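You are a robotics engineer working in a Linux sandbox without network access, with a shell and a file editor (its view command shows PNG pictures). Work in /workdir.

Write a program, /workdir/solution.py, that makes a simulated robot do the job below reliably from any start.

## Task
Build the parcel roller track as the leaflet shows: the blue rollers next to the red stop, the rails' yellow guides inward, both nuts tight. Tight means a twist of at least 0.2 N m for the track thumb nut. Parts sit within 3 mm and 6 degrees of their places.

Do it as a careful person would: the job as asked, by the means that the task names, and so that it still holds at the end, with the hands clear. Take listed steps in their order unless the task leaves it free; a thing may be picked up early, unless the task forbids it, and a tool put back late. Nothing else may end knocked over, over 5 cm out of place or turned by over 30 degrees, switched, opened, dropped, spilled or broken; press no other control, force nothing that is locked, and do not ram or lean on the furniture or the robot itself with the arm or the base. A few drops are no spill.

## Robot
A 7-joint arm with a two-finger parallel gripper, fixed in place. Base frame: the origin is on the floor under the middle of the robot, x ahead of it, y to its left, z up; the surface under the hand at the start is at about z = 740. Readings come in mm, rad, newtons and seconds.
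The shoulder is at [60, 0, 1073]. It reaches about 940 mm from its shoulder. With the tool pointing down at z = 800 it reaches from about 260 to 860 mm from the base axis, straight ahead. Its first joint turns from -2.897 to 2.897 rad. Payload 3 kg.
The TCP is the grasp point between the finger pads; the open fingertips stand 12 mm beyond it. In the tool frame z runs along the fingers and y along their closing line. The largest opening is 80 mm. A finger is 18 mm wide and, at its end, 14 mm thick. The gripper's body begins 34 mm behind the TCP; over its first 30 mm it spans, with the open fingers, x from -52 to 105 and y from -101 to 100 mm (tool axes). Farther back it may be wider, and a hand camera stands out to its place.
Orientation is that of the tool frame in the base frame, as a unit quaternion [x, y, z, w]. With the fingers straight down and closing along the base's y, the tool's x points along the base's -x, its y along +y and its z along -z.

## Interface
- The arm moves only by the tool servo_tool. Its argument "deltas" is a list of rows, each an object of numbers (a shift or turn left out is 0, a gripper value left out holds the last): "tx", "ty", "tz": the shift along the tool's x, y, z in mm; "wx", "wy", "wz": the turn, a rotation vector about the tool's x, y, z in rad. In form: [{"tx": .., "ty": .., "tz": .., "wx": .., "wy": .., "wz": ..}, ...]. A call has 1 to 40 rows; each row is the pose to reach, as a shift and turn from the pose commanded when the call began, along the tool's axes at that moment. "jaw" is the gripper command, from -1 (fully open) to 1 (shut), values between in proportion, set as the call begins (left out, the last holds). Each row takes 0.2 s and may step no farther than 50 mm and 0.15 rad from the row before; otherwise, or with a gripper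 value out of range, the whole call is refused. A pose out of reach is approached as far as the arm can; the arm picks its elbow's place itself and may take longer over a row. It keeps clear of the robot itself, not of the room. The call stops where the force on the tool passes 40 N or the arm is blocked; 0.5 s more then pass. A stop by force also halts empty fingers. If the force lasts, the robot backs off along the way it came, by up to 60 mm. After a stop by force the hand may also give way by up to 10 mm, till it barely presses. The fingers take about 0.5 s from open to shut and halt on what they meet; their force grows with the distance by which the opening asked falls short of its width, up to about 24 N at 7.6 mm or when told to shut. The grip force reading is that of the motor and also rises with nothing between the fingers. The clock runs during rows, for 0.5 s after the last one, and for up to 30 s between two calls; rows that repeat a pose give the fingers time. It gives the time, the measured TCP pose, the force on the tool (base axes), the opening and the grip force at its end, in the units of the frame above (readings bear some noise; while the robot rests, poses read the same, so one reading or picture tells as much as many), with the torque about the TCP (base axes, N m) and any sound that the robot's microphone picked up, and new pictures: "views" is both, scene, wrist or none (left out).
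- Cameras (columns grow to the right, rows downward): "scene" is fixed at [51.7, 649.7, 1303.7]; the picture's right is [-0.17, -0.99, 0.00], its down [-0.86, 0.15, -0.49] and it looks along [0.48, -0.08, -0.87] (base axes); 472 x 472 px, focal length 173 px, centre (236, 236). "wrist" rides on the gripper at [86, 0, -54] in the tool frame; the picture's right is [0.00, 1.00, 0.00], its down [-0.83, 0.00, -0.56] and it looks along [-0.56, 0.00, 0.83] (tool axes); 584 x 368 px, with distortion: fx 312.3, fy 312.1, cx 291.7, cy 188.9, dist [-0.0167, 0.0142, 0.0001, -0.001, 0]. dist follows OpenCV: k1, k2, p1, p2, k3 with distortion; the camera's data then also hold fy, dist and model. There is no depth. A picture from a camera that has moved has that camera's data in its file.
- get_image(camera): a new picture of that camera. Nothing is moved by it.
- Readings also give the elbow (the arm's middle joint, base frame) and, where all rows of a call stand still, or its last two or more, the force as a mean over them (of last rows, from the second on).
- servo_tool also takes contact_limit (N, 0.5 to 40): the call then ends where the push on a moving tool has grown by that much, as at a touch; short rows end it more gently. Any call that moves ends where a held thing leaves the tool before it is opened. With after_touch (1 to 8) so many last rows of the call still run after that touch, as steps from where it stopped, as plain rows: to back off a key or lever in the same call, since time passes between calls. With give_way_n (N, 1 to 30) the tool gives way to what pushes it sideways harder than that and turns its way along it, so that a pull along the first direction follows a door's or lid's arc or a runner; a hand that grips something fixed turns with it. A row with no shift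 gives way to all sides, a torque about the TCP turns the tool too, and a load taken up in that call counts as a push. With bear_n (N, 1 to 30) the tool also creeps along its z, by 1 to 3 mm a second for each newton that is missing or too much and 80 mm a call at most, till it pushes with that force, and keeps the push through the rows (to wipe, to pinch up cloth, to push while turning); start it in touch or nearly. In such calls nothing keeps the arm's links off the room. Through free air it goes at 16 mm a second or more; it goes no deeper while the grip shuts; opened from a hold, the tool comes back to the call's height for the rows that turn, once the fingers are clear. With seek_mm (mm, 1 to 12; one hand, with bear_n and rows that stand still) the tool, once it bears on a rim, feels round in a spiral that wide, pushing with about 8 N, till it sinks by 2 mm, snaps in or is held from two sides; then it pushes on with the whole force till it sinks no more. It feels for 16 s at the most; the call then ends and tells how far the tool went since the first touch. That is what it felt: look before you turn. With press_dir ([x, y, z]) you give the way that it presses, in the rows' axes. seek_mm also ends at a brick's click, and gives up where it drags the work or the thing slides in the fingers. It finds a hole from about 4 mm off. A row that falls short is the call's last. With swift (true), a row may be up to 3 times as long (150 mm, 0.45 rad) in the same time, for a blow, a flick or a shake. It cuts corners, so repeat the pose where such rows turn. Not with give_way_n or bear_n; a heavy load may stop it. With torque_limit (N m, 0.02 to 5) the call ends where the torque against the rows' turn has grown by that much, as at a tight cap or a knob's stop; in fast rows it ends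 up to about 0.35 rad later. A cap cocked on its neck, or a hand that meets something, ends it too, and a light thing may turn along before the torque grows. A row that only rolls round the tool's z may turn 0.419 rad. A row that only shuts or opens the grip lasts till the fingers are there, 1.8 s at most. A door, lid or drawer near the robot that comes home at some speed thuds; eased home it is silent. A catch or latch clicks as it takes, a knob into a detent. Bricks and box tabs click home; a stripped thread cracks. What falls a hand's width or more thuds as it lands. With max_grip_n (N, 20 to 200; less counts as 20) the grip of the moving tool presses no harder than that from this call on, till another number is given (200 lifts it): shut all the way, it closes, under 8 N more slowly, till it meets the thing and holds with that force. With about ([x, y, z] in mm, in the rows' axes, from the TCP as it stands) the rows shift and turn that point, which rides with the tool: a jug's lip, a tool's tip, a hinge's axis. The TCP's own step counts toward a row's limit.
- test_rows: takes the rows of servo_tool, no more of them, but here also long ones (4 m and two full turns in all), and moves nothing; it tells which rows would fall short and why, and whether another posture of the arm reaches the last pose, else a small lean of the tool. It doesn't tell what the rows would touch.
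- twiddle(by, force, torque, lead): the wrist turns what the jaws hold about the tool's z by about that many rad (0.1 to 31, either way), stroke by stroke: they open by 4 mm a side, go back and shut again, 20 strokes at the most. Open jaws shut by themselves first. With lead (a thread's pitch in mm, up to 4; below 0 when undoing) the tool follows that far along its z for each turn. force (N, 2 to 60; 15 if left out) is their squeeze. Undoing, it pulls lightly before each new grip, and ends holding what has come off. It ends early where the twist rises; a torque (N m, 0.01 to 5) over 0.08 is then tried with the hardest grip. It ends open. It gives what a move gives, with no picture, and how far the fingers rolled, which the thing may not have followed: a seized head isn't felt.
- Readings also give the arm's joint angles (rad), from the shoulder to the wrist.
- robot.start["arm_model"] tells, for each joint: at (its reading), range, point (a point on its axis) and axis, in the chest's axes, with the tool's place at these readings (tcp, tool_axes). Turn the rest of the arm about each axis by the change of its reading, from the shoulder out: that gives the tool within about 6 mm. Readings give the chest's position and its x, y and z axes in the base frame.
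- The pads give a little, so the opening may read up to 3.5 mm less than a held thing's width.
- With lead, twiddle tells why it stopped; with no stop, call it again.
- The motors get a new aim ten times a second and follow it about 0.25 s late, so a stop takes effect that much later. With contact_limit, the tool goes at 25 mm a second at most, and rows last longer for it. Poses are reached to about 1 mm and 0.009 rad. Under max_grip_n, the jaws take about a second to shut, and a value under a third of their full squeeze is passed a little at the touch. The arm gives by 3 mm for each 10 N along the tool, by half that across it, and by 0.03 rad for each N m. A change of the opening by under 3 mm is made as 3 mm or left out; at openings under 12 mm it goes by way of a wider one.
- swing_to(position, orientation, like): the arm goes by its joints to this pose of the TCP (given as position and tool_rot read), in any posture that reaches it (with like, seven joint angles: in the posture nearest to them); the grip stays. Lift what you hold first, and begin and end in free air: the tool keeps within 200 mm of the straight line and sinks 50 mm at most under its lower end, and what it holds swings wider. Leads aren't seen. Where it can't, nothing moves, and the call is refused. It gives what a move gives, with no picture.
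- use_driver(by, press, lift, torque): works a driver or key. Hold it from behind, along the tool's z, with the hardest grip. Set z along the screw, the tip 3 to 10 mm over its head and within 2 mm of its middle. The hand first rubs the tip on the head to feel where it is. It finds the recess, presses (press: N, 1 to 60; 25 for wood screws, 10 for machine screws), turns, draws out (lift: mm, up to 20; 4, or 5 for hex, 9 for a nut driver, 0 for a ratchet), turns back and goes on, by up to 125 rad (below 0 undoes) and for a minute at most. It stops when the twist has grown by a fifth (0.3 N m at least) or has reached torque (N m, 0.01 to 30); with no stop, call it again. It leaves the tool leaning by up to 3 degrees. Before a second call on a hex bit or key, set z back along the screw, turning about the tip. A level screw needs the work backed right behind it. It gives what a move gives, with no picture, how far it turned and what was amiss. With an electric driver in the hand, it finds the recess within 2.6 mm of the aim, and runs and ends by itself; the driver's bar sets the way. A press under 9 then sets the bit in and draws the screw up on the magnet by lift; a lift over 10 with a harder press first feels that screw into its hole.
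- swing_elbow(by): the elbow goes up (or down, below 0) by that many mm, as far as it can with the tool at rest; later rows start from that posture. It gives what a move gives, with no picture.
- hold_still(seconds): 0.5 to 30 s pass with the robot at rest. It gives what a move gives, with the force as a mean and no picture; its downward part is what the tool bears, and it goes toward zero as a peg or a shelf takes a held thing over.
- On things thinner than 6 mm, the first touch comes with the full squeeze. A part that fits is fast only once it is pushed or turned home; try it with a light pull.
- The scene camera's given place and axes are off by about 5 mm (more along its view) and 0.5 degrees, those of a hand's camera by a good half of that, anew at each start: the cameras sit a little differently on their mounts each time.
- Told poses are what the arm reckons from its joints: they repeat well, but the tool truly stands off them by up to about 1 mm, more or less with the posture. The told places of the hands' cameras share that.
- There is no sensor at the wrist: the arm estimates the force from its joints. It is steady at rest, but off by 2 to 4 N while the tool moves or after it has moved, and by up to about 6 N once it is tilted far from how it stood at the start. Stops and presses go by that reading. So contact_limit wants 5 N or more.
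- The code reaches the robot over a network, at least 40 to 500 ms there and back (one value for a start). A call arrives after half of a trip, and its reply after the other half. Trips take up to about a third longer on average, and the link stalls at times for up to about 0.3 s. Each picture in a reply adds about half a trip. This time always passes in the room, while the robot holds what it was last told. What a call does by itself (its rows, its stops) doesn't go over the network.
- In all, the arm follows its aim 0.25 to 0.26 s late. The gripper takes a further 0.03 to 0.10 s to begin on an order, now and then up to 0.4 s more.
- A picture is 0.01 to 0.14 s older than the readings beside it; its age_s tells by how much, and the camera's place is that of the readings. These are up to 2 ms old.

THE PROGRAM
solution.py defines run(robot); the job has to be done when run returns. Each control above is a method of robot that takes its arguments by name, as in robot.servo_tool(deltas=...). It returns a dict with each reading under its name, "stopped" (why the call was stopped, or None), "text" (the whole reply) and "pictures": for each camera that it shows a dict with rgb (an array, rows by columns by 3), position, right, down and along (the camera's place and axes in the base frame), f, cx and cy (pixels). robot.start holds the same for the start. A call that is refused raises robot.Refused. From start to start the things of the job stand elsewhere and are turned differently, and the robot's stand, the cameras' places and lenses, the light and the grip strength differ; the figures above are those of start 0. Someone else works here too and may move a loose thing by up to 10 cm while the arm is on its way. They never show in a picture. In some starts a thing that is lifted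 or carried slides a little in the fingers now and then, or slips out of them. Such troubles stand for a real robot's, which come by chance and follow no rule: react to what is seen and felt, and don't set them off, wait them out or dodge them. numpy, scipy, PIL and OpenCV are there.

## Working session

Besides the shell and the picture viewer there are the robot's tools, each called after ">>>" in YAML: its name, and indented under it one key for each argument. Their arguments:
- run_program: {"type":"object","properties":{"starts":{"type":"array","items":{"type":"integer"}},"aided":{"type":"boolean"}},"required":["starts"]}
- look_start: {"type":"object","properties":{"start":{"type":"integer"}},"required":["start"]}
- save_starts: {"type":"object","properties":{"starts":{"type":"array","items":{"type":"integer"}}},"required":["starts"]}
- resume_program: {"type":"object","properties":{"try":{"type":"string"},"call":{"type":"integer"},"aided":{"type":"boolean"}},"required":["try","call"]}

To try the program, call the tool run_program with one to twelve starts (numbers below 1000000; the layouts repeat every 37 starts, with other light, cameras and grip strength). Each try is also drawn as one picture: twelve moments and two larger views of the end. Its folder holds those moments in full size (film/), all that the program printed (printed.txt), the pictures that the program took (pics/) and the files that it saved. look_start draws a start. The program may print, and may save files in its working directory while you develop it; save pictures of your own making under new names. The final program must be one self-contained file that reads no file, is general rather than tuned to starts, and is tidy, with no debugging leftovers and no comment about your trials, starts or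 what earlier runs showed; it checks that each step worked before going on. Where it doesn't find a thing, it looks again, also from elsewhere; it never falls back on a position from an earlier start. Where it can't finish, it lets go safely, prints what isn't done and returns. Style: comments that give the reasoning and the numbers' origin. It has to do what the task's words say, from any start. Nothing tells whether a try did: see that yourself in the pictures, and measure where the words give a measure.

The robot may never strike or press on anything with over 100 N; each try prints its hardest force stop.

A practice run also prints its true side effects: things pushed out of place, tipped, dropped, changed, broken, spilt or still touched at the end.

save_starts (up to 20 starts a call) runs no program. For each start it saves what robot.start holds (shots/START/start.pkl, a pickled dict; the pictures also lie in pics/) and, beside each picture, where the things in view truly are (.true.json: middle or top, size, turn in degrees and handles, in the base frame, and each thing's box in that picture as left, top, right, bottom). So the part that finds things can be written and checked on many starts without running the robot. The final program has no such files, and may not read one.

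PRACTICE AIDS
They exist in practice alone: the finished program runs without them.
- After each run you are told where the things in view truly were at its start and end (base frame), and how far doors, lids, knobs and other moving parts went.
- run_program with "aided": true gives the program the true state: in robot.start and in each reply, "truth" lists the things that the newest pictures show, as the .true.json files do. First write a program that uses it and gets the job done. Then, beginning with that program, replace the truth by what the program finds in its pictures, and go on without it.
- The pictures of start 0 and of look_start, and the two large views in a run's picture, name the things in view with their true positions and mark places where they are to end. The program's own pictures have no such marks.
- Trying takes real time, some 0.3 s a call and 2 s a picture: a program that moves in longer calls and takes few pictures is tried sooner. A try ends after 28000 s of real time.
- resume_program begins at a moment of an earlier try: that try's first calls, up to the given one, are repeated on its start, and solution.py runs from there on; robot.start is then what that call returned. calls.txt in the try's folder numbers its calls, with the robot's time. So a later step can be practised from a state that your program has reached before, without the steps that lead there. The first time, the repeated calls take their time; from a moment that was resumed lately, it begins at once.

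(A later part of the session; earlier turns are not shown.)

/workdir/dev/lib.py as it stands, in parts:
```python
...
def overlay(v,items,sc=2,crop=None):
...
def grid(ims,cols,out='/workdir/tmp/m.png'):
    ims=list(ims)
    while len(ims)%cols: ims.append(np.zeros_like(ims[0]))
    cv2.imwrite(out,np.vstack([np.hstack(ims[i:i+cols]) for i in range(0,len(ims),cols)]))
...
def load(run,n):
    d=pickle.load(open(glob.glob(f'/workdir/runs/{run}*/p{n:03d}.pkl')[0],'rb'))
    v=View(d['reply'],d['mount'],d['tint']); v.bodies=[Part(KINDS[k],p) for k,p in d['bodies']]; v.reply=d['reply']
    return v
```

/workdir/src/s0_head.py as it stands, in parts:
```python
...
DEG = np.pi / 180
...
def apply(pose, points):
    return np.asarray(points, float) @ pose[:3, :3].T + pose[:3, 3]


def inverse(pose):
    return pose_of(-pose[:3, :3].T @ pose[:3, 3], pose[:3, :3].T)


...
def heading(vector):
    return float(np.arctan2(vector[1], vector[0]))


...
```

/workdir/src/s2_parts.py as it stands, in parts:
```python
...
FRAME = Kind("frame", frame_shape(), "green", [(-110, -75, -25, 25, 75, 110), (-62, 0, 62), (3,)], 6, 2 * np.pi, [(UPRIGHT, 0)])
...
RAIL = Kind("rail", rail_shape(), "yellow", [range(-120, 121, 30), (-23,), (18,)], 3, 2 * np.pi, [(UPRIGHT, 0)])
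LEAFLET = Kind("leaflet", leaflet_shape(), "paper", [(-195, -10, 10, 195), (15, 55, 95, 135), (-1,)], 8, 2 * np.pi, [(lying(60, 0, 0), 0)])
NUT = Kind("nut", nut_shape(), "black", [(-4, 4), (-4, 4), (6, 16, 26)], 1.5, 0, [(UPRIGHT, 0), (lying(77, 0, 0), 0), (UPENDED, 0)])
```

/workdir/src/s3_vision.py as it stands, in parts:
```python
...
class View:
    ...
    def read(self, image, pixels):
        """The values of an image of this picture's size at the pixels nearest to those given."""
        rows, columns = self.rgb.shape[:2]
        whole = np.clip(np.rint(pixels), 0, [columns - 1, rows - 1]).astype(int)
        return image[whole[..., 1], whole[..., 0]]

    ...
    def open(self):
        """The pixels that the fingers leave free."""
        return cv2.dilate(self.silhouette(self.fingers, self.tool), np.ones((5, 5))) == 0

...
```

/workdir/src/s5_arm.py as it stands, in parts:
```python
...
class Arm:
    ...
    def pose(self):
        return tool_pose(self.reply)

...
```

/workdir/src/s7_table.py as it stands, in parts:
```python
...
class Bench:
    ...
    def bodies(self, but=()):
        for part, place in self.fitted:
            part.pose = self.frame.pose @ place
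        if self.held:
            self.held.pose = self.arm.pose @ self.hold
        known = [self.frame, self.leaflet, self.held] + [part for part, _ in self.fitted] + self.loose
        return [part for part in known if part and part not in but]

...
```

View /workdir/tmp/m.png

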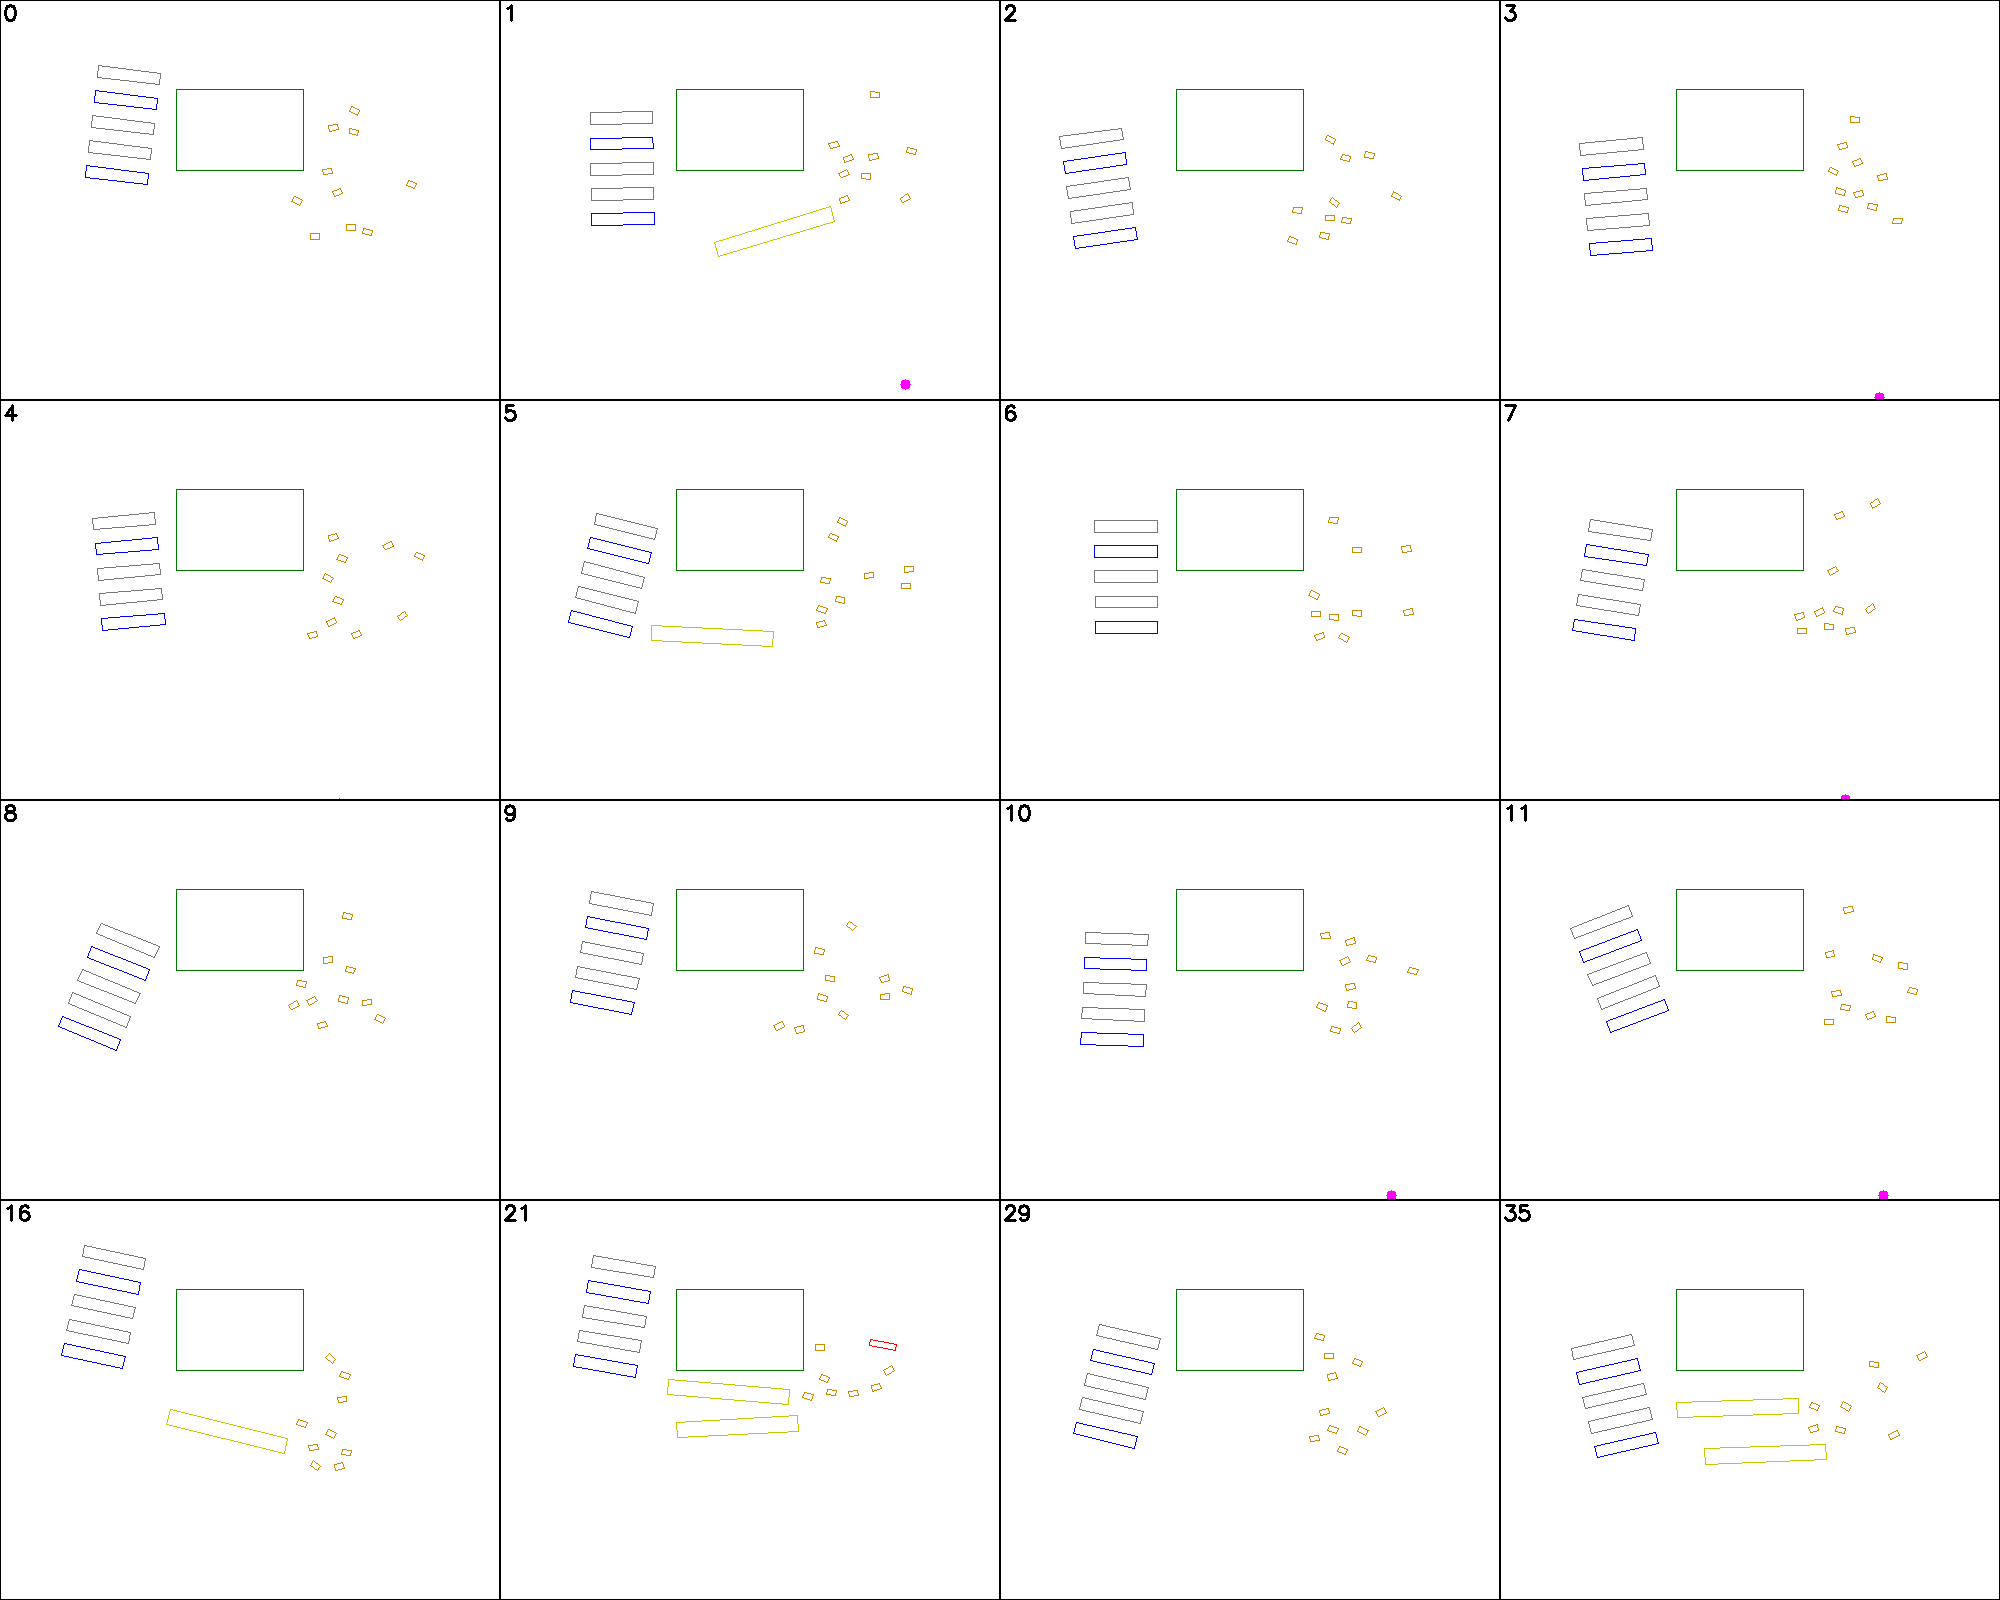

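View /workdir/start0/pics/000_scene.png

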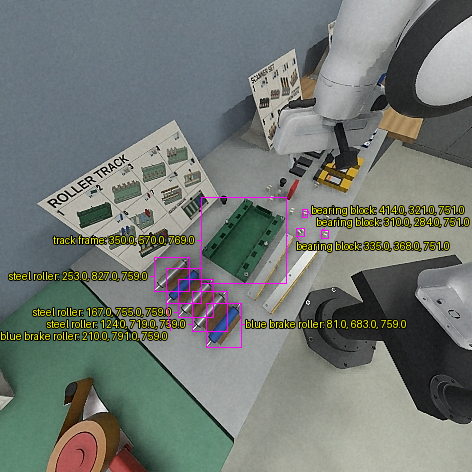

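```bash
cd /workdir; grep -n -A14 "far nut" runs/017_start1/printed.txt | cut -c1-420 | head -40; echo; tail -12 runs/017_start4/printed.txt | cut -c1-300
cat > tmp/a.py <<'E'
exec(open('/workdir/dev/lib.py').read())
v=load('017_start4',68)
fr=v.bodies[0]
for b in v.bodies:
    if b.kind in (RAIL,LEAFLET,NUT): print(b.kind.name,apply(inverse(fr.pose),b.pose[:3,3]).round(1),round((heading(b.pose[:3,0])-heading(fr.pose[:3,0]))/DEG))
E
python tmp/a.py
```

```text
360:far nut 515.80 69
361-  plan cost 0.70 [602.46 328.41 756.00] width 27 lean 0.00 yaws (-1 -30) room 23.00
362-  [p89]
363-  hover [0.04 0.01 0.00] 1.55 ()
364-  shut 25.50 34.60 [-0.30 -0.08 -0.20]
365-  [p90]
366-  in hand [0.04 -0.02 2.44] across [1.21 -0.02 1.49] [0.13 1.24 -0.00] 0.82 0.32
367-  frame [0.51 0.03 -0.77] -0.13 (0.67 60)
368-  settled [-0.08 0.10 -0.54] [-0.60 0.50 -0.30]
369-  press 8.54 [-8.30 -9.50 20.20]
370-  down [0.13 0.41 -6.54] [-3.90 -1.10 6.10]
371-time_s: 594.9
372-position: [422.0, 647.0, 827.5]
373-tool_rot: [0.419, 0.908, 0.0, 0.003]
374-contact_force: [-0.6, 0.4, 0.2]

moment: [0.27, 0.15, 0.09]
width: 40.7
grasp_force: 0.1
joint angles: [1.641, 0.517, -0.407, 2.128, 0.389, 0.559, 2.079]
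elbow: [77.3, 224.1, 1309.9]
chest position: [-0.0, -0.1, 1073.1]
chest axes: [[1.0, 0.0, 0.0], [0.0, 1.0, 0.0], [0.0, 0.0, 1.0]]
fingers rolled: 15.708
strokes: 6
q7 2.07 [0.04 1.00 -1.40]
  [p75]
  placed [0.23 -0.81 0.21] (0.85 90)
leaflet [125.8 165.5   4.5] 3
rail [  0. -80.  42.] 180
nut [374.7  54.5  -0.6] 43
nut [255.1  96.1  -0.6] 43
rail [  26.3 -122.7   -0.6] -2
```

```bash
cd /workdir; cat > tmp/a.py <<'E'
exec(open('/workdir/dev/lib.py').read())
ims=[]
for r in ('017_start4','017_start3','017_start2','017_start1'):
    v=load(r,7); w=load(r,20)
    ims.append(overlay(v,[(b.shape,b.pose) for b in w.bodies if b.kind in (LEAFLET,FRAME)],1.5))
grid(ims,2)
E
python tmp/a.py; sed -n 372,420p runs/017_start1/printed.txt | grep -v "^joint\|^elbow\|^chest\|^tool_rot" | cut -c1-300
```

```text
position: [422.0, 647.0, 827.5]
contact_force: [-0.6, 0.4, 0.2]
mean force: [-0.56, 0.36, -0.26]
moment: [-0.03, -0.14, 0.03]
width: 39.4
grasp_force: 0.0
fingers rolled: 17.104
strokes: 6
q7 0.47 [1.04 1.06 -5.25]
time_s: 655.2
position: [423.0, 647.4, 825.2]
contact_force: [-1.1, -1.6, -0.3]
mean force: [-0.8, -1.27, -0.15]
moment: [0.15, 0.0, -0.13]
width: 39.4
grasp_force: 0.0
fingers rolled: 15.708
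strokes: 6
q7 1.86 [0.00 0.88 -2.94]
  [p91]
  placed [0.14 -0.21 0.27] (0.82 94)
near nut 657.20 72
  plan cost 0.87 [503.61 435.11 756.00] width 27 lean 0.00 yaws (-44 -37) room 10.10
  [p92]
  hover [-0.46 0.04 0.00] 1.71 ()
  shut 25.50 35.10 [0.85 0.65 -0.20]
  [p93]
  in hand [0.30 -0.00 -1.36] across [-0.54 -0.01 -0.68] [-0.02 1.11 0.00] 0.74 0.41
  frame [-0.95 0.19 -0.08] -0.23 (0.84 95)
  settled [0.31 0.07 -0.17] [-0.30 0.60 -0.30]
   stop: stopped in row 3: the force on the tool changed by as much as was asked; the commanded pose now lies on the row's line, as far along as the tool got ()
  blocked [-0.35 -0.51 -6.47] [-0.10 -0.20 1.40]
  [p94]
   stop: stopped in row 5: it sank and bears again, or is held from two sides; the commanded pose is now the measured one ()
  seek [-0.30 -0.60 -6.47] [0.50 0.80 0.60] (time_s: 677.8 position: [285.0, 564.1, 825.5])
  down [-0.30 -0.60 -6.47] [0.50 0.80 0.60]
time_s: 739.4
position: [286.2, 564.5, 822.9]
```

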